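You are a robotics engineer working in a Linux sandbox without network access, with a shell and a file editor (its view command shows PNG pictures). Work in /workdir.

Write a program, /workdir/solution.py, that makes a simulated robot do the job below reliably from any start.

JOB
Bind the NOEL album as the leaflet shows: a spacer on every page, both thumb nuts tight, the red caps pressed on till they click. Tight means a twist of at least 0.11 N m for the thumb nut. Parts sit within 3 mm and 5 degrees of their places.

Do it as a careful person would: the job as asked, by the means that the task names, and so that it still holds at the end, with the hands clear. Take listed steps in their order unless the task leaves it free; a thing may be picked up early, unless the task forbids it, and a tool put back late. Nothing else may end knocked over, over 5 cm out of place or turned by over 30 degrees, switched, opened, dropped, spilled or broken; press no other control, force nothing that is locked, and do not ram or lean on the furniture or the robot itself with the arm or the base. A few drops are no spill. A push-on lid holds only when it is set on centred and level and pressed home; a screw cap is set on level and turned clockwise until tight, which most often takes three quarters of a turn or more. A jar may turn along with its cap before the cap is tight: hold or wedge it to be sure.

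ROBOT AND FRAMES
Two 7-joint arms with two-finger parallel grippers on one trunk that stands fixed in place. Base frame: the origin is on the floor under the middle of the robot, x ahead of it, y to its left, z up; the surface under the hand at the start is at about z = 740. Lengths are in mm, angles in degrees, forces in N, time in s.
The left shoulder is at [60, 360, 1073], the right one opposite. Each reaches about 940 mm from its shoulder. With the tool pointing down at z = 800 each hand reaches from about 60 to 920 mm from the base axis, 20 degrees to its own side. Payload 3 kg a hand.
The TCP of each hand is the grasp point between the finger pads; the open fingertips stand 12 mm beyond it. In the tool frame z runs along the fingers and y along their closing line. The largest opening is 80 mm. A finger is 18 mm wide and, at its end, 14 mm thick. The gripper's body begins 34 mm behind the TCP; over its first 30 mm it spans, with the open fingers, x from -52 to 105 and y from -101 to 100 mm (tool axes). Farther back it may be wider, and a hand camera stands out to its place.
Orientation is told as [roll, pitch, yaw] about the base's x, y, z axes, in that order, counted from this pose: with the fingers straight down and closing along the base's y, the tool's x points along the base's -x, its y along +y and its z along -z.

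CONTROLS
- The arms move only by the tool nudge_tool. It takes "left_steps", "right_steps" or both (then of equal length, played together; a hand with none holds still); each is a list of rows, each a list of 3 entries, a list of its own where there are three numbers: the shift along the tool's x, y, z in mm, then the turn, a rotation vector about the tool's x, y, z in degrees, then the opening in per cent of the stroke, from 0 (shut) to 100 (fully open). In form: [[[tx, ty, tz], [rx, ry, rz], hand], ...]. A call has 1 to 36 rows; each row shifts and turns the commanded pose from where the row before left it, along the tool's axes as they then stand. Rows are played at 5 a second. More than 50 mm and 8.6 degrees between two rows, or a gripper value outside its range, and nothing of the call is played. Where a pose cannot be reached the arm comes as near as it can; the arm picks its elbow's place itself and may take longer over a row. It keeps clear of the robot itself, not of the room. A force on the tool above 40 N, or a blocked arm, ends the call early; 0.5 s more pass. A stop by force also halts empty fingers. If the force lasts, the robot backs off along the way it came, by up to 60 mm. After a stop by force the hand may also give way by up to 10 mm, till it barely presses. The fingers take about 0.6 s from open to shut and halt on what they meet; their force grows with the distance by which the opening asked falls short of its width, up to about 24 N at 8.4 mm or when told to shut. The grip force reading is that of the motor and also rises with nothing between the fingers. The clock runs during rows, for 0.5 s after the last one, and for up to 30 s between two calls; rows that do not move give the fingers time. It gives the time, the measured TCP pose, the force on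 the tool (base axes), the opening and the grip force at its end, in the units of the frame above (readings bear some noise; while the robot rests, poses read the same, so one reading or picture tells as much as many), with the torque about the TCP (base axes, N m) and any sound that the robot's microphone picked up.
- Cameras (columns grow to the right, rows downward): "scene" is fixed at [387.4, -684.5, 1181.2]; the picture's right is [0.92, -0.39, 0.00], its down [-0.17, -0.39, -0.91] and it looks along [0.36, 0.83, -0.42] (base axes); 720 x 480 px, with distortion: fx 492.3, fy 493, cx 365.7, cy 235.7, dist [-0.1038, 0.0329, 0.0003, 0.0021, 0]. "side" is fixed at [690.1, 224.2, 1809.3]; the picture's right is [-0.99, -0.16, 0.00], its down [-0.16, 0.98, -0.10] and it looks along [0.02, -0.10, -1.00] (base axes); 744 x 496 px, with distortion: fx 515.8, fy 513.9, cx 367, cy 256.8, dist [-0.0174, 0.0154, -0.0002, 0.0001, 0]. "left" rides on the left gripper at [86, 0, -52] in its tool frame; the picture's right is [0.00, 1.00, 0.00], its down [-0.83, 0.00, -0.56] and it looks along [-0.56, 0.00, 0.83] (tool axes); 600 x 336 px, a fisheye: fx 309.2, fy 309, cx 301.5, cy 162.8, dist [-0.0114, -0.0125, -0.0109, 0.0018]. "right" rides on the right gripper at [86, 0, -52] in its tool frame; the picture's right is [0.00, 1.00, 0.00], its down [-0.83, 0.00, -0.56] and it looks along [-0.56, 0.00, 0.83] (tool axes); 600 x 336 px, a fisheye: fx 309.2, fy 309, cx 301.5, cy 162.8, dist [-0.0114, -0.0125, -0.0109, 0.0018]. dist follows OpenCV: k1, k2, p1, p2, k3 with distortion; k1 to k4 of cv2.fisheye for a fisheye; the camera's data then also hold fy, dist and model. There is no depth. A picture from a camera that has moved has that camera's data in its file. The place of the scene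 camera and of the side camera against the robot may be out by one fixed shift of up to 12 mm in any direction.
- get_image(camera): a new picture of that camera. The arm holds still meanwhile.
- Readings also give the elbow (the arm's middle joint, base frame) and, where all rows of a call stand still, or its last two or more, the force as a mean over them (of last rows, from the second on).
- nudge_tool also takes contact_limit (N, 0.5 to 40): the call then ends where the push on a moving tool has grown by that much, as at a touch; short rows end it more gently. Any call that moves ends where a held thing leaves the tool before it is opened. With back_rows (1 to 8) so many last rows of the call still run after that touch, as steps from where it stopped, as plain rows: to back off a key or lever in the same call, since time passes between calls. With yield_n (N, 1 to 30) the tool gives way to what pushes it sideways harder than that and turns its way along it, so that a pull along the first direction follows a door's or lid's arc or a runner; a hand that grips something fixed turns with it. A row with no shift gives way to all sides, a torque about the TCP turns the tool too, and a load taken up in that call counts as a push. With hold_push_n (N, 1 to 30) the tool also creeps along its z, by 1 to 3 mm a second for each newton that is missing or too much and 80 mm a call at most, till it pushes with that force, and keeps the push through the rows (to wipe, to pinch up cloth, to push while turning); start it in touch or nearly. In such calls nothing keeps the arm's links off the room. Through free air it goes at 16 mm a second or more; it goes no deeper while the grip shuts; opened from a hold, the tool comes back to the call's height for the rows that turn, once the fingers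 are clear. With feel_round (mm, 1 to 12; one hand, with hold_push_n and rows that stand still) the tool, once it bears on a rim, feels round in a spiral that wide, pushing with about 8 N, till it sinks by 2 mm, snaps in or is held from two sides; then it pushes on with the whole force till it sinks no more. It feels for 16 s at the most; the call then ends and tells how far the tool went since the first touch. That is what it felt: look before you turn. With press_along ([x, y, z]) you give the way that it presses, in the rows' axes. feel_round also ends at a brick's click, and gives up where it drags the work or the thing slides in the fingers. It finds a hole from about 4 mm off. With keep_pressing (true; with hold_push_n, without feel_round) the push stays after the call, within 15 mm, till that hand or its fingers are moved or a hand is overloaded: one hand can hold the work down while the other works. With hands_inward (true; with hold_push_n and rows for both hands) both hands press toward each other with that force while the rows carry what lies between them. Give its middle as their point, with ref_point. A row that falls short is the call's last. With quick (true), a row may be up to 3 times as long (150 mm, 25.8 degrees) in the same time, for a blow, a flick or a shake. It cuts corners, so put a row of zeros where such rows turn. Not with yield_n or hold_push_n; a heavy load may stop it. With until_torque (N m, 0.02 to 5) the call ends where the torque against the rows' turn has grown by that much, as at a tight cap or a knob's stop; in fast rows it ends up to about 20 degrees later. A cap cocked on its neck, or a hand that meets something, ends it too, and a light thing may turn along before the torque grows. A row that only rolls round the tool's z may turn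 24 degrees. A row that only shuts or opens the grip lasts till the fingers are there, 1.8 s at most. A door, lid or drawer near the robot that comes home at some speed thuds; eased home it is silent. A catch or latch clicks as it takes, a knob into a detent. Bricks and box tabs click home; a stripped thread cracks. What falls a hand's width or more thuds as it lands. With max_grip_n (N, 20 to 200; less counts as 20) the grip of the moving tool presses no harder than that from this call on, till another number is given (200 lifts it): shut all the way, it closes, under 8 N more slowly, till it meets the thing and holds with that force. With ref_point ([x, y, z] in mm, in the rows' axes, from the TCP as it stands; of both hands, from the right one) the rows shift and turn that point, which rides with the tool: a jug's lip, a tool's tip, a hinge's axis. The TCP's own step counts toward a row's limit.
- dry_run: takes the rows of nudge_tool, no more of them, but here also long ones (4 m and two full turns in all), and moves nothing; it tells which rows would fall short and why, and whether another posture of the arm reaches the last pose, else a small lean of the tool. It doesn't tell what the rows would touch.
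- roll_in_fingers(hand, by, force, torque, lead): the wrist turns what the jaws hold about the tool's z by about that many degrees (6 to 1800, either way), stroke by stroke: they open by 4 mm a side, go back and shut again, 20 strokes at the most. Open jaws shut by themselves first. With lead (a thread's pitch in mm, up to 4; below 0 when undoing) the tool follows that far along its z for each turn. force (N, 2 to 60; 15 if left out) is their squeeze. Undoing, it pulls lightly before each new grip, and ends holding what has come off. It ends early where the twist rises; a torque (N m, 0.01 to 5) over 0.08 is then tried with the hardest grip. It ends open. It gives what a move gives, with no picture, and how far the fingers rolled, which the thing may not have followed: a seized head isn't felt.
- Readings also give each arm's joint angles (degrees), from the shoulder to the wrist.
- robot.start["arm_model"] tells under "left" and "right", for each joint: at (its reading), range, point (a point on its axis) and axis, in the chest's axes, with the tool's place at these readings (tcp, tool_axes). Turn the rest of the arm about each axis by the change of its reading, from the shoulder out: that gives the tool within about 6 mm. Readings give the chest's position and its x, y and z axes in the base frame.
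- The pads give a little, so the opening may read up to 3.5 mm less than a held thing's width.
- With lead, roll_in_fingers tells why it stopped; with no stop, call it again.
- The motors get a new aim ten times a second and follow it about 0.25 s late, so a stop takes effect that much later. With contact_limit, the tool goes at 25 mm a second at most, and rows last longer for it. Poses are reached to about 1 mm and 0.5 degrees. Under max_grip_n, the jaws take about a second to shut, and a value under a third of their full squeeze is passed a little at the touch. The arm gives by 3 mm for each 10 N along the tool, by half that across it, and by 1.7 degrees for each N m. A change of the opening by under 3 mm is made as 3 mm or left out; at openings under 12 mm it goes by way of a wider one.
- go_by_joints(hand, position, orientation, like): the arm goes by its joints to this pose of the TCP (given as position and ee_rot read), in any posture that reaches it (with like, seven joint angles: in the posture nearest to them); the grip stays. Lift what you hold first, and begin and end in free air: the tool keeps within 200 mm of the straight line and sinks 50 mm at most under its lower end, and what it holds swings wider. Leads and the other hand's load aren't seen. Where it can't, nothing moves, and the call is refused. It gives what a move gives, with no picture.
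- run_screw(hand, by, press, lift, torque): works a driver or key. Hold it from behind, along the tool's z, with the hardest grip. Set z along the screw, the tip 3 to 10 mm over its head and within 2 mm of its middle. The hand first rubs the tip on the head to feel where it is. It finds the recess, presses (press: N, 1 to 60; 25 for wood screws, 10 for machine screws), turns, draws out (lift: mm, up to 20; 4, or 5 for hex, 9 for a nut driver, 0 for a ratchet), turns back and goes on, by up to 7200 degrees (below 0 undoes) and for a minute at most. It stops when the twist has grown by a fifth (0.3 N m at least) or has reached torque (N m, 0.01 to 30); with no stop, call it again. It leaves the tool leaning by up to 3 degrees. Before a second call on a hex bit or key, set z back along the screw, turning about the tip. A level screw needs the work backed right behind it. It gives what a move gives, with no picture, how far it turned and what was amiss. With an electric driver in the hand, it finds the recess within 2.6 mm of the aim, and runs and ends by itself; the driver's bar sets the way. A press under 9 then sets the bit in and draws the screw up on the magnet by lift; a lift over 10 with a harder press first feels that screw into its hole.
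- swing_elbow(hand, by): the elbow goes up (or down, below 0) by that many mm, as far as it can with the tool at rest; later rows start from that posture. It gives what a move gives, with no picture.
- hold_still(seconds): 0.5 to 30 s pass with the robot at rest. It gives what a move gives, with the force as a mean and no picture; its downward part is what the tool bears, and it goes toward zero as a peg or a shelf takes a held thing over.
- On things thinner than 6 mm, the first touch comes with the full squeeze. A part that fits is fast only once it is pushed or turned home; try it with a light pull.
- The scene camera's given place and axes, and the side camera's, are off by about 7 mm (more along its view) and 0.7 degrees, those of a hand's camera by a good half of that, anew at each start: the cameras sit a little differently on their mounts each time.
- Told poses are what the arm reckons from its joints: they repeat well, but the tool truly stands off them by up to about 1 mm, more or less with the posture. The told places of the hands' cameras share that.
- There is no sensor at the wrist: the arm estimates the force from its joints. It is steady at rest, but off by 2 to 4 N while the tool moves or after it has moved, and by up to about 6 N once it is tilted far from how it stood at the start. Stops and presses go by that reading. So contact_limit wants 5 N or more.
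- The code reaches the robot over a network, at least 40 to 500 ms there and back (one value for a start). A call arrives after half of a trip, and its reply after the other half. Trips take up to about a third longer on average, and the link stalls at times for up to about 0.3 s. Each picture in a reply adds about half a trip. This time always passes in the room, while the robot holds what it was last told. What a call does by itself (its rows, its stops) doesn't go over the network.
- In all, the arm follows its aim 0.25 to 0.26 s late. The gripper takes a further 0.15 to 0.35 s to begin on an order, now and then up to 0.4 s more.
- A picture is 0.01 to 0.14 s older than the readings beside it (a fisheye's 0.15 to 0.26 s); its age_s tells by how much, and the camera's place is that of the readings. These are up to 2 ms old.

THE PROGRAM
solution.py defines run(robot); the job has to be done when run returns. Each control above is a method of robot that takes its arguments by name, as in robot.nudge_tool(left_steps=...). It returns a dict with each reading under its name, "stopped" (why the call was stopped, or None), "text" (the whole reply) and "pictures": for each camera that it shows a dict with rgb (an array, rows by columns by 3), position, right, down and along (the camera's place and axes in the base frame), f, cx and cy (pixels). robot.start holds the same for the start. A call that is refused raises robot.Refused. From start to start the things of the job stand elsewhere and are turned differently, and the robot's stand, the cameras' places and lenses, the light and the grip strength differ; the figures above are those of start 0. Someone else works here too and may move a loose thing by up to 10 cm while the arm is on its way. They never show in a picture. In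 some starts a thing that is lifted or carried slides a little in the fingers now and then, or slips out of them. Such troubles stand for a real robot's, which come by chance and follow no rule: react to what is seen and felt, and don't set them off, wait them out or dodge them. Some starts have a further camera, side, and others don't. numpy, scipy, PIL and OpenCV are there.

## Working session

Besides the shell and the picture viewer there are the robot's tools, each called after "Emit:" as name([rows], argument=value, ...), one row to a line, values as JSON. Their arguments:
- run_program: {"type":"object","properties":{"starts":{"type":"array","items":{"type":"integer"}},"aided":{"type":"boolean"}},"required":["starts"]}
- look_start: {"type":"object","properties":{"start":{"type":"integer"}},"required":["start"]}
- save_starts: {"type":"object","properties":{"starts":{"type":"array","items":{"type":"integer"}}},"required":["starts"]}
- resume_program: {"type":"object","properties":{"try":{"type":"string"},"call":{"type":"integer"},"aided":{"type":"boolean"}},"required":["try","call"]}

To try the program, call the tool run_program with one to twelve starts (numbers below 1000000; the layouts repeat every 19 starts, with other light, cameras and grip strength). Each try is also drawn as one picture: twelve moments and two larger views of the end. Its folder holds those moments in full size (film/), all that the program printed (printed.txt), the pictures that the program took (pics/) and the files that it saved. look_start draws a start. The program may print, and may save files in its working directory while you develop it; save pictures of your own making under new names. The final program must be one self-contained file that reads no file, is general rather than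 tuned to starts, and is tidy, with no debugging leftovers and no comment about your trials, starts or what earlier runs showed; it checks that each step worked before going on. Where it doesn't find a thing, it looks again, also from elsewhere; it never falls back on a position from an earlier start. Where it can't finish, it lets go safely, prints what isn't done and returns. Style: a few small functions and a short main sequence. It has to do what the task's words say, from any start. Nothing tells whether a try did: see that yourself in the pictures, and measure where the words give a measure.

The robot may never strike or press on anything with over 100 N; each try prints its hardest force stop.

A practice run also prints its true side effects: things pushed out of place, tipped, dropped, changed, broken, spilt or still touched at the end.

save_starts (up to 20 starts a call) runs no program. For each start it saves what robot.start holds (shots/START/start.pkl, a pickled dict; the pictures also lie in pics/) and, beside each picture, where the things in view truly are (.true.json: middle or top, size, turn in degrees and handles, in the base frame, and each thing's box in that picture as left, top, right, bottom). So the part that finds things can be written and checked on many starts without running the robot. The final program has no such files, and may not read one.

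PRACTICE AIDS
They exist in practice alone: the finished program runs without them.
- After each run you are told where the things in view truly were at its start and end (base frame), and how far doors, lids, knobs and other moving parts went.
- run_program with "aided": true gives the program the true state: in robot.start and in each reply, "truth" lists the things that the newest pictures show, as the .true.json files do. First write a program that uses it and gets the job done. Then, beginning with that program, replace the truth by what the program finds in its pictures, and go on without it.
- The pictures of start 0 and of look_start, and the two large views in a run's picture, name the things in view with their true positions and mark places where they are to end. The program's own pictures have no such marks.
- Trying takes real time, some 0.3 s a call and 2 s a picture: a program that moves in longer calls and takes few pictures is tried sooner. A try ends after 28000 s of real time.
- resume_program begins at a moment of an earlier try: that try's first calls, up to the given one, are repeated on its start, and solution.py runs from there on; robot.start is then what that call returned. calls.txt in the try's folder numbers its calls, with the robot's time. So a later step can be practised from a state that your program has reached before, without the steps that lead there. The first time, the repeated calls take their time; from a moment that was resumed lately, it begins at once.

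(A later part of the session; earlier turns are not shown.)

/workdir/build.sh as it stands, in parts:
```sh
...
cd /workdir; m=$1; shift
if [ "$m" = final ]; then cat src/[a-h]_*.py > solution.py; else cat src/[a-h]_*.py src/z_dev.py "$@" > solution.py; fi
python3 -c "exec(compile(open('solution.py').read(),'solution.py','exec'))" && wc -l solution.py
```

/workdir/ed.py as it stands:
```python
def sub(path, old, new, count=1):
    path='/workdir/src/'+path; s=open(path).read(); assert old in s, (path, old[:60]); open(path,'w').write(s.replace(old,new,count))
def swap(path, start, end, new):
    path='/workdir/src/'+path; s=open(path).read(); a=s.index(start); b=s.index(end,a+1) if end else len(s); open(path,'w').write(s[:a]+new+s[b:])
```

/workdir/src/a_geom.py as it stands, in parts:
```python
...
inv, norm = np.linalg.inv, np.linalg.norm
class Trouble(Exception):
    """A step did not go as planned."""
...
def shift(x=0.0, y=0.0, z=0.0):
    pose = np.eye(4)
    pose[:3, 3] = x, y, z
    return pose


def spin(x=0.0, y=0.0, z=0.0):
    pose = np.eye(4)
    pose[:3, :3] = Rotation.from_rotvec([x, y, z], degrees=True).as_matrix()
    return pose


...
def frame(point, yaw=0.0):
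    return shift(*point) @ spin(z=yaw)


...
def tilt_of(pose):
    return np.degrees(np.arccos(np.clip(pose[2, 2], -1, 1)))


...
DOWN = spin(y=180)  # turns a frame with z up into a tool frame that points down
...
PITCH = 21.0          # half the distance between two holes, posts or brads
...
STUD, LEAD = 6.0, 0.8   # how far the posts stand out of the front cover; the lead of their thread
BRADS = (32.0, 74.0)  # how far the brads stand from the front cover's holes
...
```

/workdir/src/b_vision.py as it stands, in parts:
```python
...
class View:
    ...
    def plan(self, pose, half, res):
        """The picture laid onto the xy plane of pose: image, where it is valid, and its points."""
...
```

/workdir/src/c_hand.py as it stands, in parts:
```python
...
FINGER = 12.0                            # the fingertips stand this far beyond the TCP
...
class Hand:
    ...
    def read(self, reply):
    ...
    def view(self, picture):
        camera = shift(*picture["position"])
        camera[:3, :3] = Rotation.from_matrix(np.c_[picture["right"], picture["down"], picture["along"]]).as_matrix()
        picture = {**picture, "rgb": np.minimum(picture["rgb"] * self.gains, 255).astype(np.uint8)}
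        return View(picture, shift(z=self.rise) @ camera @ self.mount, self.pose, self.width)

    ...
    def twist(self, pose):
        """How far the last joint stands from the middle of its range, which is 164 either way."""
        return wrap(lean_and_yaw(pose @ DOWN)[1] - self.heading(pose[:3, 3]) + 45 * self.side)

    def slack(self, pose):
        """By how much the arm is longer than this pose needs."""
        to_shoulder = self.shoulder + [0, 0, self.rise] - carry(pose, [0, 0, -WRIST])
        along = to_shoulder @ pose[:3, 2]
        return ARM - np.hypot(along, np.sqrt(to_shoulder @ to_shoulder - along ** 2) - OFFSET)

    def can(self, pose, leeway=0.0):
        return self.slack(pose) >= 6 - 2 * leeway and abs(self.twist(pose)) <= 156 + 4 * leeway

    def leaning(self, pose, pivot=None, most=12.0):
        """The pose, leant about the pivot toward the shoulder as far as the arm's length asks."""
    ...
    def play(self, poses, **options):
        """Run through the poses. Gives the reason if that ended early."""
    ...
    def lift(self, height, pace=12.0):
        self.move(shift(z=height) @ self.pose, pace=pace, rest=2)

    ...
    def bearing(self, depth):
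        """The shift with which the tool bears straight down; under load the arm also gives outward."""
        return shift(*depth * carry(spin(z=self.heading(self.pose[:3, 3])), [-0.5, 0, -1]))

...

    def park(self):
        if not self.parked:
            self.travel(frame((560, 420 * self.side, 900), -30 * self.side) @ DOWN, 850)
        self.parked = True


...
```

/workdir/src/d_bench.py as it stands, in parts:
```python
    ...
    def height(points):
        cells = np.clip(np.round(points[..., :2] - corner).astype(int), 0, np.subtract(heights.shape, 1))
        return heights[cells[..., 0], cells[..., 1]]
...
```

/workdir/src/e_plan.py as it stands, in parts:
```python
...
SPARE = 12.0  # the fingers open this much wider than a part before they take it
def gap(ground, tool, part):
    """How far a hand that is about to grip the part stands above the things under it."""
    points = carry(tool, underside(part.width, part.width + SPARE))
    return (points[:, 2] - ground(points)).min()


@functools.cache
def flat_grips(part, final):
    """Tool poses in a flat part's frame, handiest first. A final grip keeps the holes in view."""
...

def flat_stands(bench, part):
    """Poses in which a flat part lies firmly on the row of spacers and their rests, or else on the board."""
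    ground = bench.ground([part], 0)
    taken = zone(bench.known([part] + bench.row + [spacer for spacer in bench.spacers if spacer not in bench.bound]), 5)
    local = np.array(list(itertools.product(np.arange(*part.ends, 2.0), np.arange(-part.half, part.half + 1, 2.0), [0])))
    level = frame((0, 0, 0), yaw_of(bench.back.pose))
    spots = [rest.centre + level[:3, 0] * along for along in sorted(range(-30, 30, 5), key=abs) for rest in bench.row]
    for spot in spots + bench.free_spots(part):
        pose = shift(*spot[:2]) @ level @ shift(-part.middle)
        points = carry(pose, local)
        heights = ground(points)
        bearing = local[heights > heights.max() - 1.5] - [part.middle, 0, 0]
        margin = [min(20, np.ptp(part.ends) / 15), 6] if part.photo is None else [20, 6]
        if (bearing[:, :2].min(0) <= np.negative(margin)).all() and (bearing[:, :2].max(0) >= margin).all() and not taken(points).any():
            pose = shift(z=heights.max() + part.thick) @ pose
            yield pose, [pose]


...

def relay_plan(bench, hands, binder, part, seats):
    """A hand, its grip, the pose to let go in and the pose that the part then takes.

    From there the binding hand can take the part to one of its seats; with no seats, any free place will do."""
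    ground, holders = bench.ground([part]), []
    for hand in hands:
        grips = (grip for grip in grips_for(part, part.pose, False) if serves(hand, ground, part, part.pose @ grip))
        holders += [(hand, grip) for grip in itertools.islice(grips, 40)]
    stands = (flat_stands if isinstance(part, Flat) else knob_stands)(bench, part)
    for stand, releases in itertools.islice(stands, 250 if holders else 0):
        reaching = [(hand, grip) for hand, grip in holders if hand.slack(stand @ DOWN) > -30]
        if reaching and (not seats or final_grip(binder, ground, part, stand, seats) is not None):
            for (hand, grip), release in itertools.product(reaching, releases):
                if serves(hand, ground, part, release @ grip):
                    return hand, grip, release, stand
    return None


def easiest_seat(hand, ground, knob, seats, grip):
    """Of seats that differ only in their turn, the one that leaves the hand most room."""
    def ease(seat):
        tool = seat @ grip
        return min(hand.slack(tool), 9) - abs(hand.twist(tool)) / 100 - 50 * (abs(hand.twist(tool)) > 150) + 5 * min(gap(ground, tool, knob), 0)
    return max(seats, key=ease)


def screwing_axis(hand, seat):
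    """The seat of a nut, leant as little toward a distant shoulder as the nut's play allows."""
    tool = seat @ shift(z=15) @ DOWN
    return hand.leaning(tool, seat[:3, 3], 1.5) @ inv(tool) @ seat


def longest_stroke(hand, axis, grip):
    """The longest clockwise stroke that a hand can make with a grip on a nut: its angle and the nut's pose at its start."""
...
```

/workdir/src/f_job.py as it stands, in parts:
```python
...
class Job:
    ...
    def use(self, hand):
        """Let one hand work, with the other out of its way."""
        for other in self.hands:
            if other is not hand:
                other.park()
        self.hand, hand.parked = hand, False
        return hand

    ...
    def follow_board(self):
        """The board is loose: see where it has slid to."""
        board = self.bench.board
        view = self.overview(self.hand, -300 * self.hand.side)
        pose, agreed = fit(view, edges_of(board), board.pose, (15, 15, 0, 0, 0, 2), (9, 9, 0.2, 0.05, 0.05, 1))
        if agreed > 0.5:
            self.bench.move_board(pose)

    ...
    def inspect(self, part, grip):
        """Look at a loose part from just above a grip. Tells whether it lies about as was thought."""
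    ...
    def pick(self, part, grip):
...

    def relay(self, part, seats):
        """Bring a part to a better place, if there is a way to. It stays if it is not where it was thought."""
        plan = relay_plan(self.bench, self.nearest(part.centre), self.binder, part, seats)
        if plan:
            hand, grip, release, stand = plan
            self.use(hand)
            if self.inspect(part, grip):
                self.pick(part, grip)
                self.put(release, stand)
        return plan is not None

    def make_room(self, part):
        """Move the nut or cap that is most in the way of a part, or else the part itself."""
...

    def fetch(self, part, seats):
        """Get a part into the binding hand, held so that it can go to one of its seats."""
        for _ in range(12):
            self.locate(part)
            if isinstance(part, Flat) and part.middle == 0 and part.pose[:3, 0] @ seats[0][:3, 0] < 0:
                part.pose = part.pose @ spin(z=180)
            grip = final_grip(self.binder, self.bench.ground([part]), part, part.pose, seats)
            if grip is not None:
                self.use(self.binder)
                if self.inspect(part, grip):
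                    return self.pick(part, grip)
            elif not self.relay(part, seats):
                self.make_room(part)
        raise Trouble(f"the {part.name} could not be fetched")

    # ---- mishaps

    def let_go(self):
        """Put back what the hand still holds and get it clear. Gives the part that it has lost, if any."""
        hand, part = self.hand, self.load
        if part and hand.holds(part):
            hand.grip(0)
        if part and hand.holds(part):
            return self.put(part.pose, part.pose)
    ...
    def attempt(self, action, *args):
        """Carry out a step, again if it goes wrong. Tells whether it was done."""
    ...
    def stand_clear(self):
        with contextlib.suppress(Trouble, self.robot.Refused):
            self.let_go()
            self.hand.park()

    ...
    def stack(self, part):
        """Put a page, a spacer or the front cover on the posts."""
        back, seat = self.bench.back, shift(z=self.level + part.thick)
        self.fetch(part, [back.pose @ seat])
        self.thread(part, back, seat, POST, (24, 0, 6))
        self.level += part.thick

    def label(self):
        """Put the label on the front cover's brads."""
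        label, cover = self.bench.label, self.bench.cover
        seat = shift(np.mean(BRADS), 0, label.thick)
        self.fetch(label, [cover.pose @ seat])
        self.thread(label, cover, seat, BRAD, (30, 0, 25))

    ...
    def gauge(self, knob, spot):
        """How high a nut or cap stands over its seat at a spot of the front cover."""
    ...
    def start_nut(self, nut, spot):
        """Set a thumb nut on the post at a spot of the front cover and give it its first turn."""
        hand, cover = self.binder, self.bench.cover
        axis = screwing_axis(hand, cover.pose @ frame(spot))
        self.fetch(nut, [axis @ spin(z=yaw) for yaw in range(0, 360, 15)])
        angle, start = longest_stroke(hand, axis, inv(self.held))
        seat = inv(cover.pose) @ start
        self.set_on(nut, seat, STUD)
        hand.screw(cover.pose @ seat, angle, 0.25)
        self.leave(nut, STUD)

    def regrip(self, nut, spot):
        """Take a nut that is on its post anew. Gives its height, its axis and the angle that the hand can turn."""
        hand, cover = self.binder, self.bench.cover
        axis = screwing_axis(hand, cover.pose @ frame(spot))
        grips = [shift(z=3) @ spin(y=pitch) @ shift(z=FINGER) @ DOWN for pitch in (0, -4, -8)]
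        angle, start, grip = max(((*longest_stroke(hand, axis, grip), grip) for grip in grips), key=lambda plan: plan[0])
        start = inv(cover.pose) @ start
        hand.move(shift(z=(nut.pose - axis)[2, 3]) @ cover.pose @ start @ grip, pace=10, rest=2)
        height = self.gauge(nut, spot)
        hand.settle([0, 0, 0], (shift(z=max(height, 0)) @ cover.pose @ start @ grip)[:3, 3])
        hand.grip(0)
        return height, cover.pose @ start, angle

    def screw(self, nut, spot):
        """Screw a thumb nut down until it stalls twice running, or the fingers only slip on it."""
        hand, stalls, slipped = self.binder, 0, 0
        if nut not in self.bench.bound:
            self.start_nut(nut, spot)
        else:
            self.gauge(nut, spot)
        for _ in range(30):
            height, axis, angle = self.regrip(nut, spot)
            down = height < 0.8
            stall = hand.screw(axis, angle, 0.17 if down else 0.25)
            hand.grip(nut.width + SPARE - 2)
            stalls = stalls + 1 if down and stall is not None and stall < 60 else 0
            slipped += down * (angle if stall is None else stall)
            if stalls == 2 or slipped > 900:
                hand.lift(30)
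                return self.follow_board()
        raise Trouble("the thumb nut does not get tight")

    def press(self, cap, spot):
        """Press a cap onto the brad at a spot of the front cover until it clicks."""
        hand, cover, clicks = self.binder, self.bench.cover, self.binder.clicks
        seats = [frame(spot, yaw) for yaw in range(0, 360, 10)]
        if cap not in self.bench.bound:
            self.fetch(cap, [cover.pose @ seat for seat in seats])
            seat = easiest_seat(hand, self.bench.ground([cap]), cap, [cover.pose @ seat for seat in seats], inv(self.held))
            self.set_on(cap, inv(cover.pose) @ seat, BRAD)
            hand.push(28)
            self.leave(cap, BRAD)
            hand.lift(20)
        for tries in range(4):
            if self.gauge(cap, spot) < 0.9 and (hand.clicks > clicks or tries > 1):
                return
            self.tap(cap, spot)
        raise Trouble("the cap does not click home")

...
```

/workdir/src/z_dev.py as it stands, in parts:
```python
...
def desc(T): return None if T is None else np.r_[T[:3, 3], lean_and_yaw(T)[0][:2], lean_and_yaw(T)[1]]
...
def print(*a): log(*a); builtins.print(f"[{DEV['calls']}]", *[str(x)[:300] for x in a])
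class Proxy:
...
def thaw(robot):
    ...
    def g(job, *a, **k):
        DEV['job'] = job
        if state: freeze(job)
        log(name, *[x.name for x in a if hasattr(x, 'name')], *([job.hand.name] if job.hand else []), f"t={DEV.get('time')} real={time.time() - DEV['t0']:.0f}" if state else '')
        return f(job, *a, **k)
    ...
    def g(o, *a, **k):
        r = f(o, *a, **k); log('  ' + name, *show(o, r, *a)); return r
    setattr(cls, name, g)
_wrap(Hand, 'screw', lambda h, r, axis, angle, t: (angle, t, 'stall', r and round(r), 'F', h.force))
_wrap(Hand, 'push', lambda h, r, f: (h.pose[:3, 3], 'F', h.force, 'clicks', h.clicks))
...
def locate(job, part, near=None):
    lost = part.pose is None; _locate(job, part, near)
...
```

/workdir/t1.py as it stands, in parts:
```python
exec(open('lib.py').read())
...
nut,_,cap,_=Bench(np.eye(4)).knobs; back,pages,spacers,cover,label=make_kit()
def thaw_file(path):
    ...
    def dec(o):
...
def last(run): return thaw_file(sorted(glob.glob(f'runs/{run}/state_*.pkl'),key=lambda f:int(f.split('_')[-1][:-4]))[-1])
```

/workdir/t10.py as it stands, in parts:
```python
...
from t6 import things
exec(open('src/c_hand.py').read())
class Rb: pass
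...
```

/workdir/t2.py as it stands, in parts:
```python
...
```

```bash
cd /workdir; grep -E "\] M |gauge -?[0-9]|Traceback|Error" runs/017_start13/log.txt | sed -E 's/^\[[0-9]+\] //; s/\.0\b//g' | cut -c1-190
```

```text
  gauge 4.47
  gauge 3.27
  gauge 2.39
  gauge 1.48
  gauge 1.23
  gauge 0.62
M grip [-0.14, 0.12, 0.03] nuts ([786, 142, 785], -68) cover ([805, 104, 780], -92) pages [-91, -91, -91, -91]
M 10 [-0.06, 0.35, 0.03] [5.6 0.  1.4] nuts ([786, 142, 785], -78) cover ([805, 104, 780], -92) pages [-91, -91, -91, -91]
M 20 [-0.01, 0.11, -0.05] [ 0.7 -0.9  0.3]
M 30 [0.08, 0.23, 0.15] [4.8 0.1 2.1] nuts ([786, 142, 785], -98) cover ([805, 104, 780], -92) pages [-91, -91, -91, -91]
M 40 [-0.2, 0.15, 0.12] [2.8 1.8 4.9] nuts ([786, 141, 785], -108) cover ([805, 103, 780], -92) pages [-91, -91, -91, -91]
M 50 [0.04, 0.28, -0.05] [1.9 0.4 2.1]
M 60 [-0.12, 0.1, 0.13] [4.1 1.6 2.7] nuts ([785, 141, 785], -128) cover ([805, 103, 781], -92) pages [-91, -91, -91, -91]
M 70 [0.11, 0.3, 0.05] [1.9 0.1 3.7] nuts ([785, 141, 785], -138) cover ([805, 104, 781], -92) pages [-90, -90, -91, -91]
M 80 [-0.06, 0.44, -0.01] [2.5 1.4 3.3]
M 90 [0.05, 0.18, 0.12] [1.  0.  1.6] nuts ([786, 142, 785], -158) cover ([805, 104, 780], -92) pages [-91, -91, -91, -91]
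M 100 [0.02, 0.25, -0.02] [5.8 1.9 0.5] nuts ([785, 141, 785], -168) cover ([805, 104, 781], -92) pages [-91, -91, -91, -91]
M 110 [0.26, 0.09, 0.02] [ 4.6 -1.8  2.5]
M 120 [0.02, 0.23, 0.04] [4.  0.4 1.9]
M 130 [-0.15, 0.34, -0.07] [4.7 3.4 1.5] nuts ([785, 141, 785], 162) cover ([805, 103, 780], -92) pages [-90, -90, -91, -91]
M 140 [0.11, 0.06, 0.1] [3.4 0.  0.4] nuts ([785, 141, 785], 152) cover ([805, 104, 780], -91) pages [-90, -90, -90, -91]
M 150 [-0.09, 0.12, 0.06] [5.5 1.8 1.7]
M 160 [0, 0.22, 0.04] [5.9 1.3 1. ] nuts ([785, 141, 785], 132) cover ([805, 103, 780], -91) pages [-90, -90, -90, -91]
M 170 [-0.16, 0.15, 0.04] [4.3 0.9 1.2]
M 180 [-0.08, -0.02, 0.05] [4.7 0.2 1. ]
M 190 [-0.13, 0.21, 0.03] [5.4 0.7 2.6] nuts ([784, 141, 784], 102) cover ([804, 104, 780], -91) pages [-90, -90, -90, -91]
M 200 [0.01, 0.11, 0.03] [ 4.6 -0.6  2.3]
M 210 [-0.15, 0.27, 0.02] [ 4.2 -0.5  2.4]
M 220 [0.02, 0.3, -0.01] [ 6.7 -0.6  1.7] nuts ([784, 142, 784], 72) cover ([804, 104, 781], -91) pages [-90, -90, -90, -91]
M 230 [0.18, 0.25, 0.05] [ 5.2 -1.4  1.8]
M 240 [0.06, 0.35, 0] [ 1.8 -2.7  4.6]
M 250 [0.1, 0.26, 0.14] [ 2.6 -4.2  2. ] nuts ([784, 142, 784], 41) cover ([804, 104, 781], -91) pages [-90, -90, -90, -91]
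M 260 [-0.18, 0.23, 0.07] [ 1.2 -1.4  1. ] nuts ([784, 142, 784], 32) cover ([804, 104, 781], -91) pages [-90, -90, -90, -91]
M 270 [-0.13, 0.29, 0.06] [ 1.6 -2.   0.3]
M open [-0.16, 0.22, 0.12] nuts ([785, 142, 784], 22) cover ([804, 104, 780], -91) pages [-90, -90, -90, -91]
  gauge 0.02
M grip [-0.07, 0.23, 0.12] nuts ([785, 142, 784], 22) cover ([804, 104, 780], -91) pages [-90, -90, -90, -91]
M 10 [0.02, 0.23, 0.09] [1.2 0.  2.8] nuts ([785, 142, 784], 12) cover ([804, 104, 780], -91) pages [-90, -90, -90, -91]
M 20 [0.02, 0.29, 0.01] [ 1.1 -0.1  1.4]
M 30 [-0.02, 0.32, -0.03] [1.6 0.6 1.9]
M 40 [-0.05, 0.3, 0.09] [1.5 0.7 1.9] nuts ([785, 142, 784], -18) cover ([804, 104, 780], -91) pages [-90, -90, -90, -91]
M 50 [0.01, 0.35, 0.09] [2.4 0.4 1.8] nuts ([785, 142, 784], -28) cover ([804, 104, 780], -91) pages [-90, -90, -90, -91]
M 60 [-0.02, 0.42, -0.08] [ 2.4 -0.5  1.9]
M 70 [-0.13, 0.22, 0.06] [0.1 0.9 1.2] nuts ([785, 141, 784], -48) cover ([804, 103, 780], -91) pages [-90, -90, -90, -91]
M 80 [-0.16, 0.53, 0.09] [3.8 1.6 1.5] nuts ([785, 141, 784], -58) cover ([804, 103, 780], -91) pages [-90, -90, -90, -91]
M 90 [-0.1, 0.45, 0.02] [ 6.2 -0.3  1.7]
M 100 [0.01, 0.42, 0.06] [2.3 0.8 0.2] nuts ([784, 141, 784], -78) cover ([804, 103, 780], -91) pages [-90, -90, -90, -91]
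M 110 [-0.14, 0.35, -0.03] [1.5 1.1 1.3]
M 120 [0.02, -0.03, 0.13] [ 3.7  1.  -0.3] nuts ([784, 141, 784], -98) cover ([804, 103, 780], -91) pages [-90, -90, -90, -91]
M 130 [0.05, 0.17, 0.09] [5.2 1.1 1.3] nuts ([784, 141, 784], -108) cover ([804, 103, 780], -91) pages [-90, -90, -90, -91]
M 140 [-0.13, 0.11, 0.13] [5.5 0.2 2.8] nuts ([784, 141, 784], -118) cover ([804, 103, 780], -91) pages [-90, -90, -90, -91]
M 150 [0.08, 0.14, -0.02] [ 4.7 -0.8  1.5]
M 160 [0.04, 0.02, 0.03] [3.8 1.9 1.1] nuts ([784, 141, 784], -138) cover ([804, 103, 780], -91) pages [-90, -90, -90, -91]
M 170 [-0.02, -0.03, 0.14] [ 3.8 -0.4  1.3] nuts ([784, 140, 784], -148) cover ([804, 103, 780], -91) pages [-90, -90, -90, -91]
M 180 [0, 0.12, 0.08] [4.9 0.4 2.3] nuts ([784, 140, 784], -158) cover ([804, 102, 780], -91) pages [-90, -90, -90, -91]
M 190 [-0.03, 0.1, -0.02] [5.2 1.2 0.4] nuts ([783, 141, 784], -169) cover ([804, 102, 780], -91) pages [-90, -90, -90, -91]
M 200 [-0.02, 0.13, 0.15] [ 5.1 -0.9  1.2] nuts ([783, 141, 784], -178) cover ([803, 102, 781], -91) pages [-90, -90, -90, -91]
M 210 [0.09, 0.19, 0.16] [ 3.8 -1.4  2.1] nuts ([783, 141, 784], 172) cover ([803, 102, 781], -91) pages [-90, -90, -90, -91]
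M 220 [-0.06, 0.21, 0.16] [4.9 0.7 0.7] nuts ([783, 141, 784], 163) cover ([803, 102, 781], -91) pages [-90, -90, -90, -91]
M 230 [-0.09, 0.16, 0.13] [ 3.  -0.8  1.5] nuts ([782, 141, 784], 156) cover ([803, 102, 781], -91) pages [-90, -90, -90, -91]
M 240 [-0.05, 0.32, 0.14] [ 1.9 -1.5  0.6] nuts ([783, 141, 784], 151) cover ([803, 103, 780], -91) pages [-90, -90, -90, -91]
M 250 [0.01, 0.13, 0.04] [-0.1  1.1  1.2] nuts ([784, 142, 784], 151) cover ([804, 104, 780], -91) pages [-90, -90, -90, -91]
M 260 [0.06, 0.38, -0.02] [1.3 0.  1.6]
M 270 [0.09, 0.08, 0.12] [0.8 0.1 0.5] nuts ([786, 142, 784], 150) cover ([806, 103, 780], -91) pages [-91, -91, -91, -91]
M open [0.06, 0.14, 0.03] nuts ([786, 142, 784], 150) cover ([806, 103, 780], -91) pages [-91, -91, -91, -91]
  gauge 0.05
M grip [0.06, 0.32, 0.06] nuts ([785, 142, 784], 150) cover ([805, 103, 780], -91) pages [-90, -90, -91, -91]
M 10 [0.05, 0.2, 0.09] [2.1 0.2 3. ] nuts ([785, 142, 784], 149) cover ([805, 103, 780], -91) pages [-91, -91, -91, -91]
M 20 [-0.07, 0.45, 0.09] [2.1 0.7 1.6] nuts ([785, 141, 784], 146) cover ([805, 103, 780], -91) pages [-91, -91, -91, -91]
M 30 [0.16, 0.45, 0.04] [ 2.5 -1.1  0.7]
M 40 [0.15, 0.34, 0.11] [ 1.  -0.7  3. ] nuts ([786, 141, 784], 146) cover ([806, 103, 780], -91) pages [-91, -91, -91, -91]
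M 50 [0.07, 0.18, 0.21] [0.4 0.7 2.6] nuts ([786, 141, 784], 146) cover ([806, 103, 780], -91) pages [-91, -91, -91, -91]
M 60 [-0.05, 0.26, 0.1] [1.9 0.9 2. ] nuts ([786, 141, 784], 145) cover ([806, 103, 780], -91) pages [-91, -91, -91, -91]
M 70 [-0.04, 0.25, 0.19] [1.3 0.1 2.3] nuts ([786, 141, 784], 144) cover ([806, 103, 780], -91) pages [-91, -91, -91, -91]
M 80 [-0.2, 0.43, 0.19] [2.8 2.  1.8] nuts ([786, 141, 784], 144) cover ([806, 103, 780], -91) pages [-91, -91, -91, -91]
M 90 [-0.1, 0.12, 0.11] [0.4 0.4 0.4] nuts ([786, 141, 784], 144) cover ([806, 103, 780], -91) pages [-91, -91, -91, -91]
M 100 [0.18, 0.29, 0.11] [ 2.1 -0.8  0.6] nuts ([786, 141, 784], 144) cover ([806, 103, 780], -91) pages [-91, -91, -91, -91]
M 110 [0.1, 0.36, 0.13] [ 2.  -0.7  2. ] nuts ([786, 141, 784], 144) cover ([806, 102, 780], -91) pages [-91, -91, -91, -91]
M 120 [0.15, 0.26, 0.08] [ 1.5 -0.6  0.7] nuts ([786, 141, 784], 143) cover ([806, 102, 780], -91) pages [-91, -91, -91, -91]
M 130 [0.05, 0.32, 0.08] [ 1.7 -0.2  1.8] nuts ([786, 141, 784], 143) cover ([806, 102, 780], -91) pages [-91, -91, -91, -91]
M 140 [-0.1, 0.01, 0.04] [-0.2  2.2  1.5]
M 150 [-0.02, 0.11, 0.13] [ 0.8 -0.1  1.6] nuts ([786, 141, 784], 143) cover ([806, 102, 780], -91) pages [-91, -91, -91, -91]
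M 160 [0.19, 0.27, 0.2] [2.1 0.5 0.2] nuts ([785, 140, 784], 143) cover ([805, 102, 780], -91) pages [-91, -91, -91, -91]
M open [0.14, 0.27, 0.09] nuts ([785, 140, 784], 143) cover ([805, 102, 780], -91) pages [-90, -90, -91, -91]
M wait nuts ([785, 140, 784], 143) cover ([805, 102, 780], -91) pages [-90, -90, -91, -91]
M wait nuts ([785, 140, 784], 143) cover ([805, 102, 780], -91) pages [-90, -90, -91, -91]
M wait nuts ([785, 140, 784], 143) cover ([805, 102, 780], -91) pages [-90, -90, -91, -91]
  gauge 4.41
  gauge 3.79
  gauge 3.29
  gauge 2.64
  gauge 2.05
  gauge 1.61
  gauge 0.86
M grip [-0.2, 0.26, -0.02] nuts ([781, 139, 784], 144) ([823, 139, 784], 46) cover ([802, 101, 780], -90) pages [-90, -90, -90, -90]
M 10 [-0.01, 0.17, -0.08] [0.7 0.5 0.9] nuts ([781, 139, 784], 144) ([823, 139, 784], 36) cover ([802, 101, 780], -90) pages [-90, -90, -90, -90]
M 20 [0, 0.12, -0.07] [-0.9  0.5  1.5]
M 30 [-0.08, 0.31, -0.16] [1.4 0.6 0.7]
M 40 [-0.02, 0.23, 0.01] [-0.1  0.3  0.5] nuts ([783, 139, 784], 144) ([825, 139, 784], 7) cover ([803, 101, 780], -90) pages [-90, -90, -90, -90]
M 50 [-0.12, 0.3, -0.06] [1.1 0.3 0.9]
M 60 [-0.16, 0.12, 0.05] [-0.3  1.7  0.3]
M 70 [-0.08, 0.11, -0.04] [-0.9  1.5  1.7] nuts ([783, 139, 784], 144) ([825, 139, 784], -23) cover ([803, 101, 780], -90) pages [-90, -90, -90, -90]
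M 80 [0.04, 0.27, 0.02] [ 0.7 -0.2  1.4]
M 90 [-0.06, 0.23, 0.01] [1.  0.3 2.9]
M 100 [-0.09, 0.07, 0.02] [-0.1  2.9  0.8] nuts ([783, 139, 784], 144) ([825, 139, 784], -54) cover ([804, 100, 780], -90) pages [-90, -90, -90, -90]
M 110 [0, 0.14, 0.04] [0.8 2.9 0.1]
M 120 [-0.17, 0.34, -0.03] [3.  3.5 2.4]
M 130 [0.02, 0.03, -0.04] [ 0.2  1.6 -0.7] nuts ([783, 139, 784], 144) ([825, 139, 784], -83) cover ([804, 100, 780], -90) pages [-90, -90, -90, -91]
M 140 [0.05, 0.17, 0.02] [0.2 2.  0.9]
M 150 [0.03, 0.03, -0.01] [-0.7  2.6  0.1]
M 160 [0.04, 0.23, 0.07] [ 0.7  3.6 -0.3] nuts ([784, 138, 784], 144) ([826, 138, 784], -113) cover ([804, 100, 780], -90) pages [-90, -90, -90, -91]
M 170 [-0.13, 0.23, 0.04] [1.3 4.3 0.2]
M 180 [-0.19, 0.33, -0.05] [1.2 6.4 1.4]
M 190 [0.02, 0.29, 0.13] [ 1.3  2.8 -0.5] nuts ([783, 136, 784], 144) ([825, 137, 784], -143) cover ([804, 98, 780], -90) pages [-90, -90, -90, -90]
M 200 [-0.03, 0.31, 0.02] [2.3 4.  2.1]
M 210 [0, 0.13, -0.04] [0.8 3.9 0.7]
M 220 [0.03, 0.23, 0.04] [ 1.   4.3 -0.3] nuts ([782, 136, 784], 144) ([824, 137, 784], -172) cover ([803, 98, 780], -90) pages [-90, -90, -90, -90]
M 230 [-0.15, 0.42, -0.08] [2.  6.3 1.6]
M 240 [0, -0.03, 0.02] [-0.7  3.5  2.5]
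M 250 [0.14, 0.03, 0.01] [ 0.5  1.5 -0.1] nuts ([782, 135, 784], 144) ([824, 136, 784], 165) cover ([803, 97, 780], -90) pages [-90, -90, -90, -90]
M 260 [0.03, 0.34, 0.05] [2.6 3.6 1.6]
M 270 [0.16, 0.21, 0.14] [1.1 2.6 1.6] nuts ([782, 136, 784], 143) ([824, 136, 785], 156) cover ([803, 97, 780], -91) pages [-90, -90, -90, -91]
M open [0.1, 0.3, 0] nuts ([782, 138, 784], 144) ([824, 138, 784], 156) cover ([803, 99, 780], -90) pages [-90, -90, -90, -90]
  gauge 0.39
M grip [0.02, 0.21, 0.12] nuts ([781, 138, 784], 144) ([823, 138, 784], 156) cover ([802, 99, 780], -90) pages [-90, -90, -90, -90]
M 10 [0.02, 0.29, 0.12] [ 1.2 -0.2  0.9] nuts ([782, 137, 784], 144) ([824, 138, 784], 154) cover ([802, 99, 780], -90) pages [-90, -90, -90, -90]
M 20 [0.07, 0.42, 0] [ 1.3 -1.1  0.8]
M 30 [0, 0.2, -0.04] [0.6 0.7 0.9]
M 40 [0.13, 0.26, 0.15] [ 1.6 -1.1  0.4] nuts ([782, 137, 784], 144) ([824, 138, 784], 153) cover ([803, 99, 780], -90) pages [-90, -90, -90, -90]
M 50 [0.1, 0.31, 0.2] [ 1.3 -0.4  2.6] nuts ([782, 137, 784], 144) ([824, 138, 784], 152) cover ([803, 99, 780], -90) pages [-90, -90, -90, -90]
M 60 [-0.02, 0.26, 0.14] [ 1.5 -0.9  1. ] nuts ([783, 137, 784], 144) ([825, 138, 784], 151) cover ([803, 99, 780], -90) pages [-90, -90, -90, -91]
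M 70 [0.09, 0.32, 0.09] [ 1.  -0.4  0.7] nuts ([783, 137, 784], 144) ([825, 138, 784], 151) cover ([803, 99, 780], -90) pages [-90, -90, -90, -91]
M 80 [-0.1, 0.1, -0.01] [0.5 0.8 0.9]
M 90 [0.1, 0.1, 0] [ 0.8  0.4 -0.1]
M 100 [0.1, 0.12, 0.15] [-0.3 -0.7  3. ] nuts ([784, 137, 784], 143) ([826, 137, 784], 150) cover ([804, 98, 780], -91) pages [-91, -91, -91, -91]
M 110 [0, 0.18, 0.16] [2.  1.2 0.9] nuts ([784, 136, 784], 143) ([826, 136, 784], 150) cover ([804, 98, 780], -91) pages [-91, -91, -91, -91]
M 120 [0.21, 0.11, 0] [ 0.4 -0.9  1.2]
M 130 [-0.06, -0.03, 0] [0.1 3.9 1.2] nuts ([784, 136, 784], 143) ([826, 136, 784], 150) cover ([803, 98, 780], -91) pages [-91, -91, -91, -91]
M 140 [-0.03, 0.31, 0.22] [1.6 4.6 1.7] nuts ([783, 136, 784], 143) ([825, 136, 784], 150) cover ([803, 98, 780], -91) pages [-90, -90, -91, -91]
M 150 [0.13, 0.08, 0.1] [ 1.6 -0.3 -0.1] nuts ([782, 136, 784], 143) ([824, 136, 784], 150) cover ([802, 98, 780], -91) pages [-90, -90, -91, -91]
M 160 [-0.03, 0.37, 0.16] [ 2.2 -0.5  2. ] nuts ([782, 136, 784], 143) ([824, 136, 784], 150) cover ([802, 98, 780], -91) pages [-90, -90, -91, -91]
M open [-0.17, 0.18, 0.03] nuts ([783, 137, 784], 143) ([825, 137, 784], 149) cover ([803, 98, 780], -91) pages [-91, -91, -91, -91]
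M wait nuts ([783, 137, 784], 143) ([825, 137, 784], 149) cover ([803, 98, 780], -91) pages [-91, -91, -91, -91]
M wait nuts ([783, 137, 784], 143) ([825, 137, 784], 149) cover ([803, 98, 780], -91) pages [-91, -91, -91, -91]
M wait nuts ([783, 137, 784], 143) ([825, 137, 784], 149) cover ([803, 98, 780], -91) pages [-91, -91, -91, -91]
```

```bash
cd /workdir && cat > t8.py <<'E'
exec(open('t2.py').read())
job=last('016_start5'); b=job.bench; hand=job.binder; print(hand.shoulder,hand.rise,desc(b.cover.pose))
for dx in (0,4):
  for y in (-PITCH,PITCH):
    axis=screwing_axis(hand,shift(dx)@b.cover.pose@frame((0,y,0)))
    print(dx,y,desc(axis))
    for h in (0,5):
      print('  h',h,[(pitch,longest_stroke(hand,axis@shift(z=h),shift(z=3)@spin(y=pitch)@shift(z=FINGER)@DOWN)[0], round(np.mean([hand.can(axis@shift(z=h)@spin(z=a)@shift(z=3)@spin(y=pitch)@shift(z=FINGER)@DOWN) for a in range(0,360,5)]),2)) for pitch in (0,-4,-8,-12,-16,4,8,12,16)])
E
python3 t8.py | sed 's/np.float64//g'
```

```text
[  60.1  360.2 1073.1] 0.4993267115060007 [814.7   85.66 777.65   0.     0.   -90.99]
0 -21.0 [793.71  86.02 777.65   0.     0.   -90.99]
  h 0 [(0, 270, (0.88)), (-4, 270, (0.78)), (-8, (217.5), (0.64)), (-12, (210.0), (0.6)), (-16, (202.5), (0.57)), (4, 270, (0.78)), (8, (127.5), (0.53)), (12, (112.5), (0.47)), (16, (112.5), (0.44))]
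  h 5 [(0, 270, (0.88)), (-4, 270, (0.83)), (-8, (225.0), (0.64)), (-12, (210.0), (0.6)), (-16, (202.5), (0.57)), (4, 270, (0.83)), (8, (127.5), (0.53)), (12, (120.0), (0.47)), (16, (112.5), (0.44))]
0 21.0 [835.7   85.3  777.65  -0.5   -1.41 -90.99]
  h 0 [(0, 0, (0.0)), (-4, 0, (0.0)), (-8, (97.5), (0.25)), (-12, (112.5), (0.33)), (-16, (127.5), (0.36)), (4, 0, (0.0)), (8, (60.0), (0.18)), (12, (67.5), (0.22)), (16, (75.0), (0.24))]
  h 5 [(0, 0, (0.0)), (-4, 0, (0.0)), (-8, (97.5), (0.25)), (-12, (120.0), (0.33)), (-16, (127.5), (0.38)), (4, 0, (0.0)), (8, (60.0), (0.18)), (12, (75.0), (0.22)), (16, (75.0), (0.24))]
4 -21.0 [797.71  86.02 777.65   0.     0.   -90.99]
  h 0 [(0, 270, (0.88)), (-4, (247.5), (0.68)), (-8, (210.0), (0.61)), (-12, (202.5), (0.57)), (-16, (187.5), (0.54)), (4, (157.5), (0.62)), (8, (120.0), (0.49)), (12, (112.5), (0.44)), (16, (105.0), (0.42))]
  h 5 [(0, 270, (0.88)), (-4, (247.5), (0.69)), (-8, (210.0), (0.62)), (-12, (202.5), (0.57)), (-16, (187.5), (0.54)), (4, (157.5), (0.64)), (8, (120.0), (0.5)), (12, (112.5), (0.44)), (16, (105.0), (0.42))]
4 21.0 [839.7   85.3  777.65  -0.5   -1.41 -90.99]
  h 0 [(0, 0, (0.0)), (-4, 0, (0.0)), (-8, (67.5), (0.17)), (-12, (112.5), (0.29)), (-16, (120.0), (0.35)), (4, 0, (0.0)), (8, (45.0), (0.14)), (12, (67.5), (0.19)), (16, (75.0), (0.22))]
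  h 5 [(0, 0, (0.0)), (-4, 0, (0.0)), (-8, (67.5), (0.19)), (-12, (112.5), (0.31)), (-16, (127.5), (0.35)), (4, 0, (0.0)), (8, (45.0), (0.15)), (12, (67.5), (0.21)), (16, (75.0), (0.22))]
```

```bash
cd /workdir && cat > t8.py <<'E'
exec(open('t2.py').read())
job=last('016_start5'); b=job.bench; hand=job.binder
for dx in (-3,0,4):
    C=shift(dx)@b.cover.pose
    seat=C@shift(np.mean(BRADS),0,2)
    for H in job.hands:
        G=[g for g in flat_grips(b.label,True) if H.can(seat@g)]
        print(dx,H.name,'label grips',len(G),'slack level',round(H.slack(seat@flat_grips(b.label,True)[0]),1), 'lean needed',round(tilt_of(H.leaning(seat@flat_grips(b.label,True)[0],seat[:3,3],30)@DOWN),1), 'twist',round(H.twist(seat@flat_grips(b.label,True)[0])))
        for x in BRADS:
            s=C@frame((x,0,2)); print('    cap',x,[(pitch,float(round(np.mean([H.can(s@spin(z=a)@shift(z=3)@spin(y=pitch)@shift(z=FINGER)@DOWN) for a in range(0,360,5)]),2))) for pitch in (0,-4,-8,-12,-16,-20,8,12,16)])
E
python3 t8.py; grep -E "thread|measure_held|measure_seated|follow_album|stop" runs/016_start5/log.txt | sed -n '/front cover/,$p' | head -8 | cut -c1-120
```

```text
-3 left label grips 0 slack level -15.9 lean needed 6.5 twist -22
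    cap 32.0 [(0, 0.0), (-4, 0.11), (-8, 0.33), (-12, 0.39), (-16, 0.4), (-20, 0.42), (8, 0.22), (12, 0.25), (16, 0.28)]
    cap 74.0 [(0, 0.0), (-4, 0.0), (-8, 0.0), (-12, 0.24), (-16, 0.31), (-20, 0.35), (8, 0.0), (12, 0.17), (16, 0.21)]
-3 right label grips 0 slack level -43.8 lean needed 15.7 twist -164
    cap 32.0 [(0, 0.0), (-4, 0.0), (-8, 0.0), (-12, 0.0), (-16, 0.0), (-20, 0.12), (8, 0.0), (12, 0.0), (16, 0.0)]
    cap 74.0 [(0, 0.0), (-4, 0.0), (-8, 0.0), (-12, 0.08), (-16, 0.22), (-20, 0.28), (8, 0.0), (12, 0.08), (16, 0.17)]
0 left label grips 0 slack level -18.7 lean needed 7.5 twist -22
    cap 32.0 [(0, 0.0), (-4, 0.0), (-8, 0.31), (-12, 0.36), (-16, 0.39), (-20, 0.4), (8, 0.21), (12, 0.24), (16, 0.26)]
    cap 74.0 [(0, 0.0), (-4, 0.0), (-8, 0.0), (-12, 0.21), (-16, 0.29), (-20, 0.32), (8, 0.0), (12, 0.15), (16, 0.19)]
0 right label grips 0 slack level -46.4 lean needed 16.8 twist -163
    cap 32.0 [(0, 0.0), (-4, 0.0), (-8, 0.0), (-12, 0.0), (-16, 0.0), (-20, 0.07), (8, 0.0), (12, 0.0), (16, 0.0)]
    cap 74.0 [(0, 0.0), (-4, 0.0), (-8, 0.0), (-12, 0.0), (-16, 0.19), (-20, 0.28), (8, 0.0), (12, 0.0), (16, 0.15)]
4 left label grips 0 slack level -22.3 lean needed 8.5 twist -23
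    cap 32.0 [(0, 0.0), (-4, 0.0), (-8, 0.25), (-12, 0.33), (-16, 0.38), (-20, 0.39), (8, 0.18), (12, 0.22), (16, 0.25)]
    cap 74.0 [(0, 0.0), (-4, 0.0), (-8, 0.0), (-12, 0.15), (-16, 0.26), (-20, 0.31), (8, 0.0), (12, 0.12), (16, 0.18)]
4 right label grips 0 slack level -50.0 lean needed 18.0 twist -163
    cap 32.0 [(0, 0.0), (-4, 0.0), (-8, 0.0), (-12, 0.0), (-16, 0.0), (-20, 0.0), (8, 0.0), (12, 0.0), (16, 0.0)]
    cap 74.0 [(0, 0.0), (-4, 0.0), (-8, 0.0), (-12, 0.0), (-16, 0.17), (-20, 0.25), (8, 0.0), (12, 0.0), (16, 0.14)]
[246] thread front cover back cover left 
[248]   #74 measure_held_flat [ 0.02 -0.06  0.08 -0.11 -0.03 -0.07] 0.86
[248]   #74 follow_album [0.53 1.68 0.01 0.   0.   0.  ] 0.84
[251]   #75 measure_held_flat [-0.12  0.03  0.01 -0.07  0.01 -0.02] 0.79
[262]   #78 measure_held_knob [ 0.27 -0.42  0.    0.   -0.01 -0.  ] 0.93
[265]   #79 measure_held_knob [ 0.02 -0.06  0.   -0.   -0.   -0.  ] 0.78
[275]   #81 measure_held_knob [ 0.14 -0.09  0.    0.   -0.   -0.  ] 0.92
[278]   #82 measure_held_knob [ 0.18 -0.01 -0.    0.    0.    0.  ] 0.68
```

```bash
cd /workdir && cat > e.py <<'E'
from ed import *
swap('c_hand.py','    def screw(self','    def park','''    def screw(self, axis, angle, load, **options):
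        """Turn clockwise down a thread, bearing on it by a depth. Tells whether the turn ended early."""
        if load:
            self.play([self.bearing(load) @ self.pose] * 3)
        return self.play([axis @ shift(z=-LEAD * a / 360) @ spin(z=-a) @ inv(axis) @ self.pose
                          for a in np.arange(7.5, angle + 1, 7.5)], **options)

''')
swap('e_plan.py','@functools.cache\ndef flat_grips','def flat_stands','''def handiest(grips):
    return [grip for _, grip in sorted(grips, key=lambda g: g[0])]


def flat_grips(part, final):
    """Tool poses in a flat part's frame, handiest first. A final grip keeps the holes in view."""
    long = part.ends[1] > 50
    if final:
        best, spots = (46, range(22, 53, 6)) if long else (0, [0])
    else:
        best, spots = part.middle, range(part.ends[0] + 12, part.ends[1] - 11, 6)
    grips = []
    for x, flip, roll, pitch, lap in itertools.product(spots, (0,) if final else (0, 180), (0, 1.5, -1.5, 3, -3, 4.5, -4.5),
                                                       (0, 5, -5), (2.5, 1, -0.8)):
        sink = part.thick + lap + part.half * abs(np.sin(np.radians(roll)))
        cost = abs(x - best) / 15 + abs(roll) + abs(pitch) / 4 + (2.5 - lap) ** 2 / 2 + flip / 1000
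        grips.append((cost, shift(x, 0, -sink) @ spin(roll, pitch) @ spin(z=flip) @ shift(z=FINGER) @ DOWN))
    return handiest(grips)


def knob_grip(tips, pitch, aside=0.0):
    """A tool pose in the frame of an upright nut or cap, with the fingertips at a height."""
    return shift(z=tips) @ spin(y=pitch) @ shift(aside, 0, FINGER) @ DOWN


def upright_grips(knob, pitches, asides):
    """Tool poses in the frame of an upright nut or cap, handiest first."""
    return handiest((abs(pitch) / 5 + abs(aside) + (tips - 2.5) ** 2 / 2, spin(z=yaw) @ knob_grip(tips, pitch, aside))
                    for yaw, pitch, aside, tips in itertools.product(range(0, 360, 15), pitches, asides, (2.5, 3.5, 5.5, 7))
                    if tips <= knob.height - 5)


def any_grips(part):
    """The grips with which a part may be moved from where it lies, handiest first."""
    if isinstance(part, Flat):
        return flat_grips(part, False)
    if part.upright:
        return upright_grips(part, (0, 5, -5, 12, -12, 20), (0, 3, -3, 5.5, -5.5))
    middle, tilt = shift(z=part.height / 2), 90 * round(tilt_of(part.pose) / 90)
    return handiest((-lean / 10 - depth, middle @ spin(y=lean - tilt) @ spin(z=flip) @ shift(z=FINGER - depth) @ DOWN)
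                    for lean, flip, depth in itertools.product((38, 32, 25, 0), (0, 180), (2.5, 1, 0)))


def final_grips(hand, part, seat):
    """The grips with which a hand can bring a part to its seat, handiest first.

    At the end of the arm's reach, a flat part may have to lean a little, and a nut or cap is gripped aslant."""
    if isinstance(part, Knob):
        shares = {pitch: np.mean([hand.can(seat @ spin(z=yaw) @ knob_grip(3, pitch)) for yaw in range(0, 360, 5)])
                  for pitch in (0, -4, 4, -8, 8, -12, -16)}
        return upright_grips(part, [pitch for pitch, share in shares.items() if share >= 0.7 * max(shares.values())], [0])
    grips = flat_grips(part, True)
    leans = [tilt_of(inv(seat @ grip) @ hand.leaning(seat @ grip, seat[:3, 3], 6)) for grip in grips]
    return handiest((lean, grip) for lean, grip in zip(np.round(leans), grips) if lean < 6)


def serves(hand, ground, part, tool, leeway=0.0):
    return hand.can(tool, leeway) and gap(ground, tool, part) >= 0.6 - leeway


def first_serving(hand, ground, part, pose, grips):
    """The first of some final grips with which a hand can take a part from a pose, if there is one."""
    if tilt_of(pose) < 45:
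        return next((grip for grip in grips if serves(hand, ground, part, pose @ grip)), None)


''')
swap('e_plan.py','def relay_plan','def easiest_seat','''def relay_plan(bench, hands, binder, part, finals):
    """A hand, its grip, the pose to let go in and the pose that the part then takes.

    There the binding hand can take the part with one of the final grips; with none given, any free place will do."""
    ground, holders = bench.ground([part]), []
    for hand in hands:
        grips = (grip for grip in any_grips(part) if serves(hand, ground, part, part.pose @ grip))
        holders += [(hand, grip) for grip in itertools.islice(grips, 40)]
    stands = (flat_stands if isinstance(part, Flat) else knob_stands)(bench, part)
    for stand, releases in itertools.islice(stands, 250 if holders else 0):
        reaching = [(hand, grip) for hand, grip in holders if hand.slack(stand @ DOWN) > -30]
        if reaching and (not finals or first_serving(binder, ground, part, stand, finals) is not None):
            for (hand, grip), release in itertools.product(reaching, releases):
                if serves(hand, ground, part, release @ grip):
                    return hand, grip, release, stand
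    return None


''')
sub('f_job.py','def relay(self, part, seats):','def relay(self, part, finals):')
sub('f_job.py','self.binder, part, seats)\n        if plan','self.binder, part, finals)\n        if plan')
swap('f_job.py','    def fetch(self','    # ---- mishaps','''    def fetch(self, part, seat):
        """Get a part into the binding hand, held so that it can go to its seat."""
        finals = final_grips(self.binder, part, seat)
        for _ in range(10):
            self.locate(part)
            if isinstance(part, Flat) and part.middle == 0 and part.pose[:3, 0] @ seat[:3, 0] < 0:
                part.pose = part.pose @ spin(z=180)
            grip = first_serving(self.binder, self.bench.ground([part]), part, part.pose, finals)
            if grip is not None:
                self.use(self.binder)
                if self.inspect(part, grip):
                    return self.pick(part, grip)
            elif not self.relay(part, finals):
                self.make_room(part)
        raise Trouble(f"the {part.name} could not be fetched")

''')
sub('f_job.py','self.fetch(part, [back.pose @ seat])','self.fetch(part, back.pose @ seat)')
sub('f_job.py','self.fetch(label, [cover.pose @ seat])','self.fetch(label, cover.pose @ seat)')
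sub('f_job.py','self.fetch(nut, [axis @ spin(z=yaw) for yaw in range(0, 360, 15)])','self.fetch(nut, axis)')
sub('f_job.py','hand.screw(cover.pose @ seat, angle, 0.25)','hand.screw(cover.pose @ seat, angle, 1.2)')
sub('f_job.py','self.fetch(cap, [cover.pose @ seat for seat in seats])','self.fetch(cap, cover.pose @ frame(spot))')
sub('f_job.py','''        grips = [shift(z=3) @ spin(y=pitch) @ shift(z=FINGER) @ DOWN for pitch in (0, -4, -8)]
        angle, start, grip = max(((*longest_stroke(hand, axis, grip), grip) for grip in grips), key=lambda plan: plan[0])
''','''        grips = [knob_grip(3 - pitch / 7, pitch) for pitch in (0, -4, -8, -12, -16)]
        angle, start, grip = max(((*longest_stroke(hand, axis, grip), grip) for grip in grips), key=lambda plan: plan[0])
''')
swap('f_job.py','    def screw(self, nut','    def press(self','''    def screw(self, nut, spot):
        """Screw a thumb nut down until two more turns hardly lower it, and the hand feels a twist well over the one asked."""
        hand, turned, heights = self.binder, 0, {}
        if nut not in self.bench.bound:
            self.start_nut(nut, spot)
        else:
            self.gauge(nut, spot)
        while turned < 5500:
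            heights[turned], axis, angle = self.regrip(nut, spot)
            earlier = [height for then, height in heights.items() if then <= turned - 700]
            if heights[turned] < 1.6 and earlier and earlier[-1] < heights[turned] + 0.7:
                tight = hand.screw(axis, angle, 0, until_torque=0.16)
            else:
                tight = hand.screw(axis, angle, 1.2 * (heights[turned] > 3.6)) and False
            hand.grip(nut.width + SPARE - 2)
            if tight:
                hand.lift(30)
                return self.follow_board()
            turned += max(angle, 60)
        raise Trouble("the thumb nut does not get tight")

''')
sub('z_dev.py',"lambda h, r, axis, angle, t: (angle, t, 'stall', r and round(r), 'F', h.force)","lambda h, r, axis, angle, t: (angle, t, 'stall', r and r[:18], 'F', h.force)")
E
python3 e.py; grep -n "grips_for\|final_grip(\|knob_grips" src/[a-h]_*.py; grep -E "^\[[0-9]+\] screw" runs/016_start5/log.txt | head -2;  python3 states.py 016_start13:267 016_start5:255 016_start16:237 && cat > src/x4.py <<'E'
def experiment(robot):
    job=thaw(robot); b=job.bench
    steps = [(nut, job.screw, nut, (0, y, 0)) for nut, y in zip(b.nuts, (-PITCH, PITCH))]
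    steps += [(b.label, job.label)]
    steps += [(cap, job.press, cap, (x, 0, b.label.thick)) for cap, x in zip(b.caps, BRADS)]
    while steps and job.attempt(*steps[0][1:]): steps.pop(0)
    job.stand_clear()
E
./build.sh dev src/y_states.py src/x4.py
```

```text
[255] screw thumb nut left t=477.4 real=518
[410] screw thumb nut left t=822.6 real=1178
1776 solution.py
```

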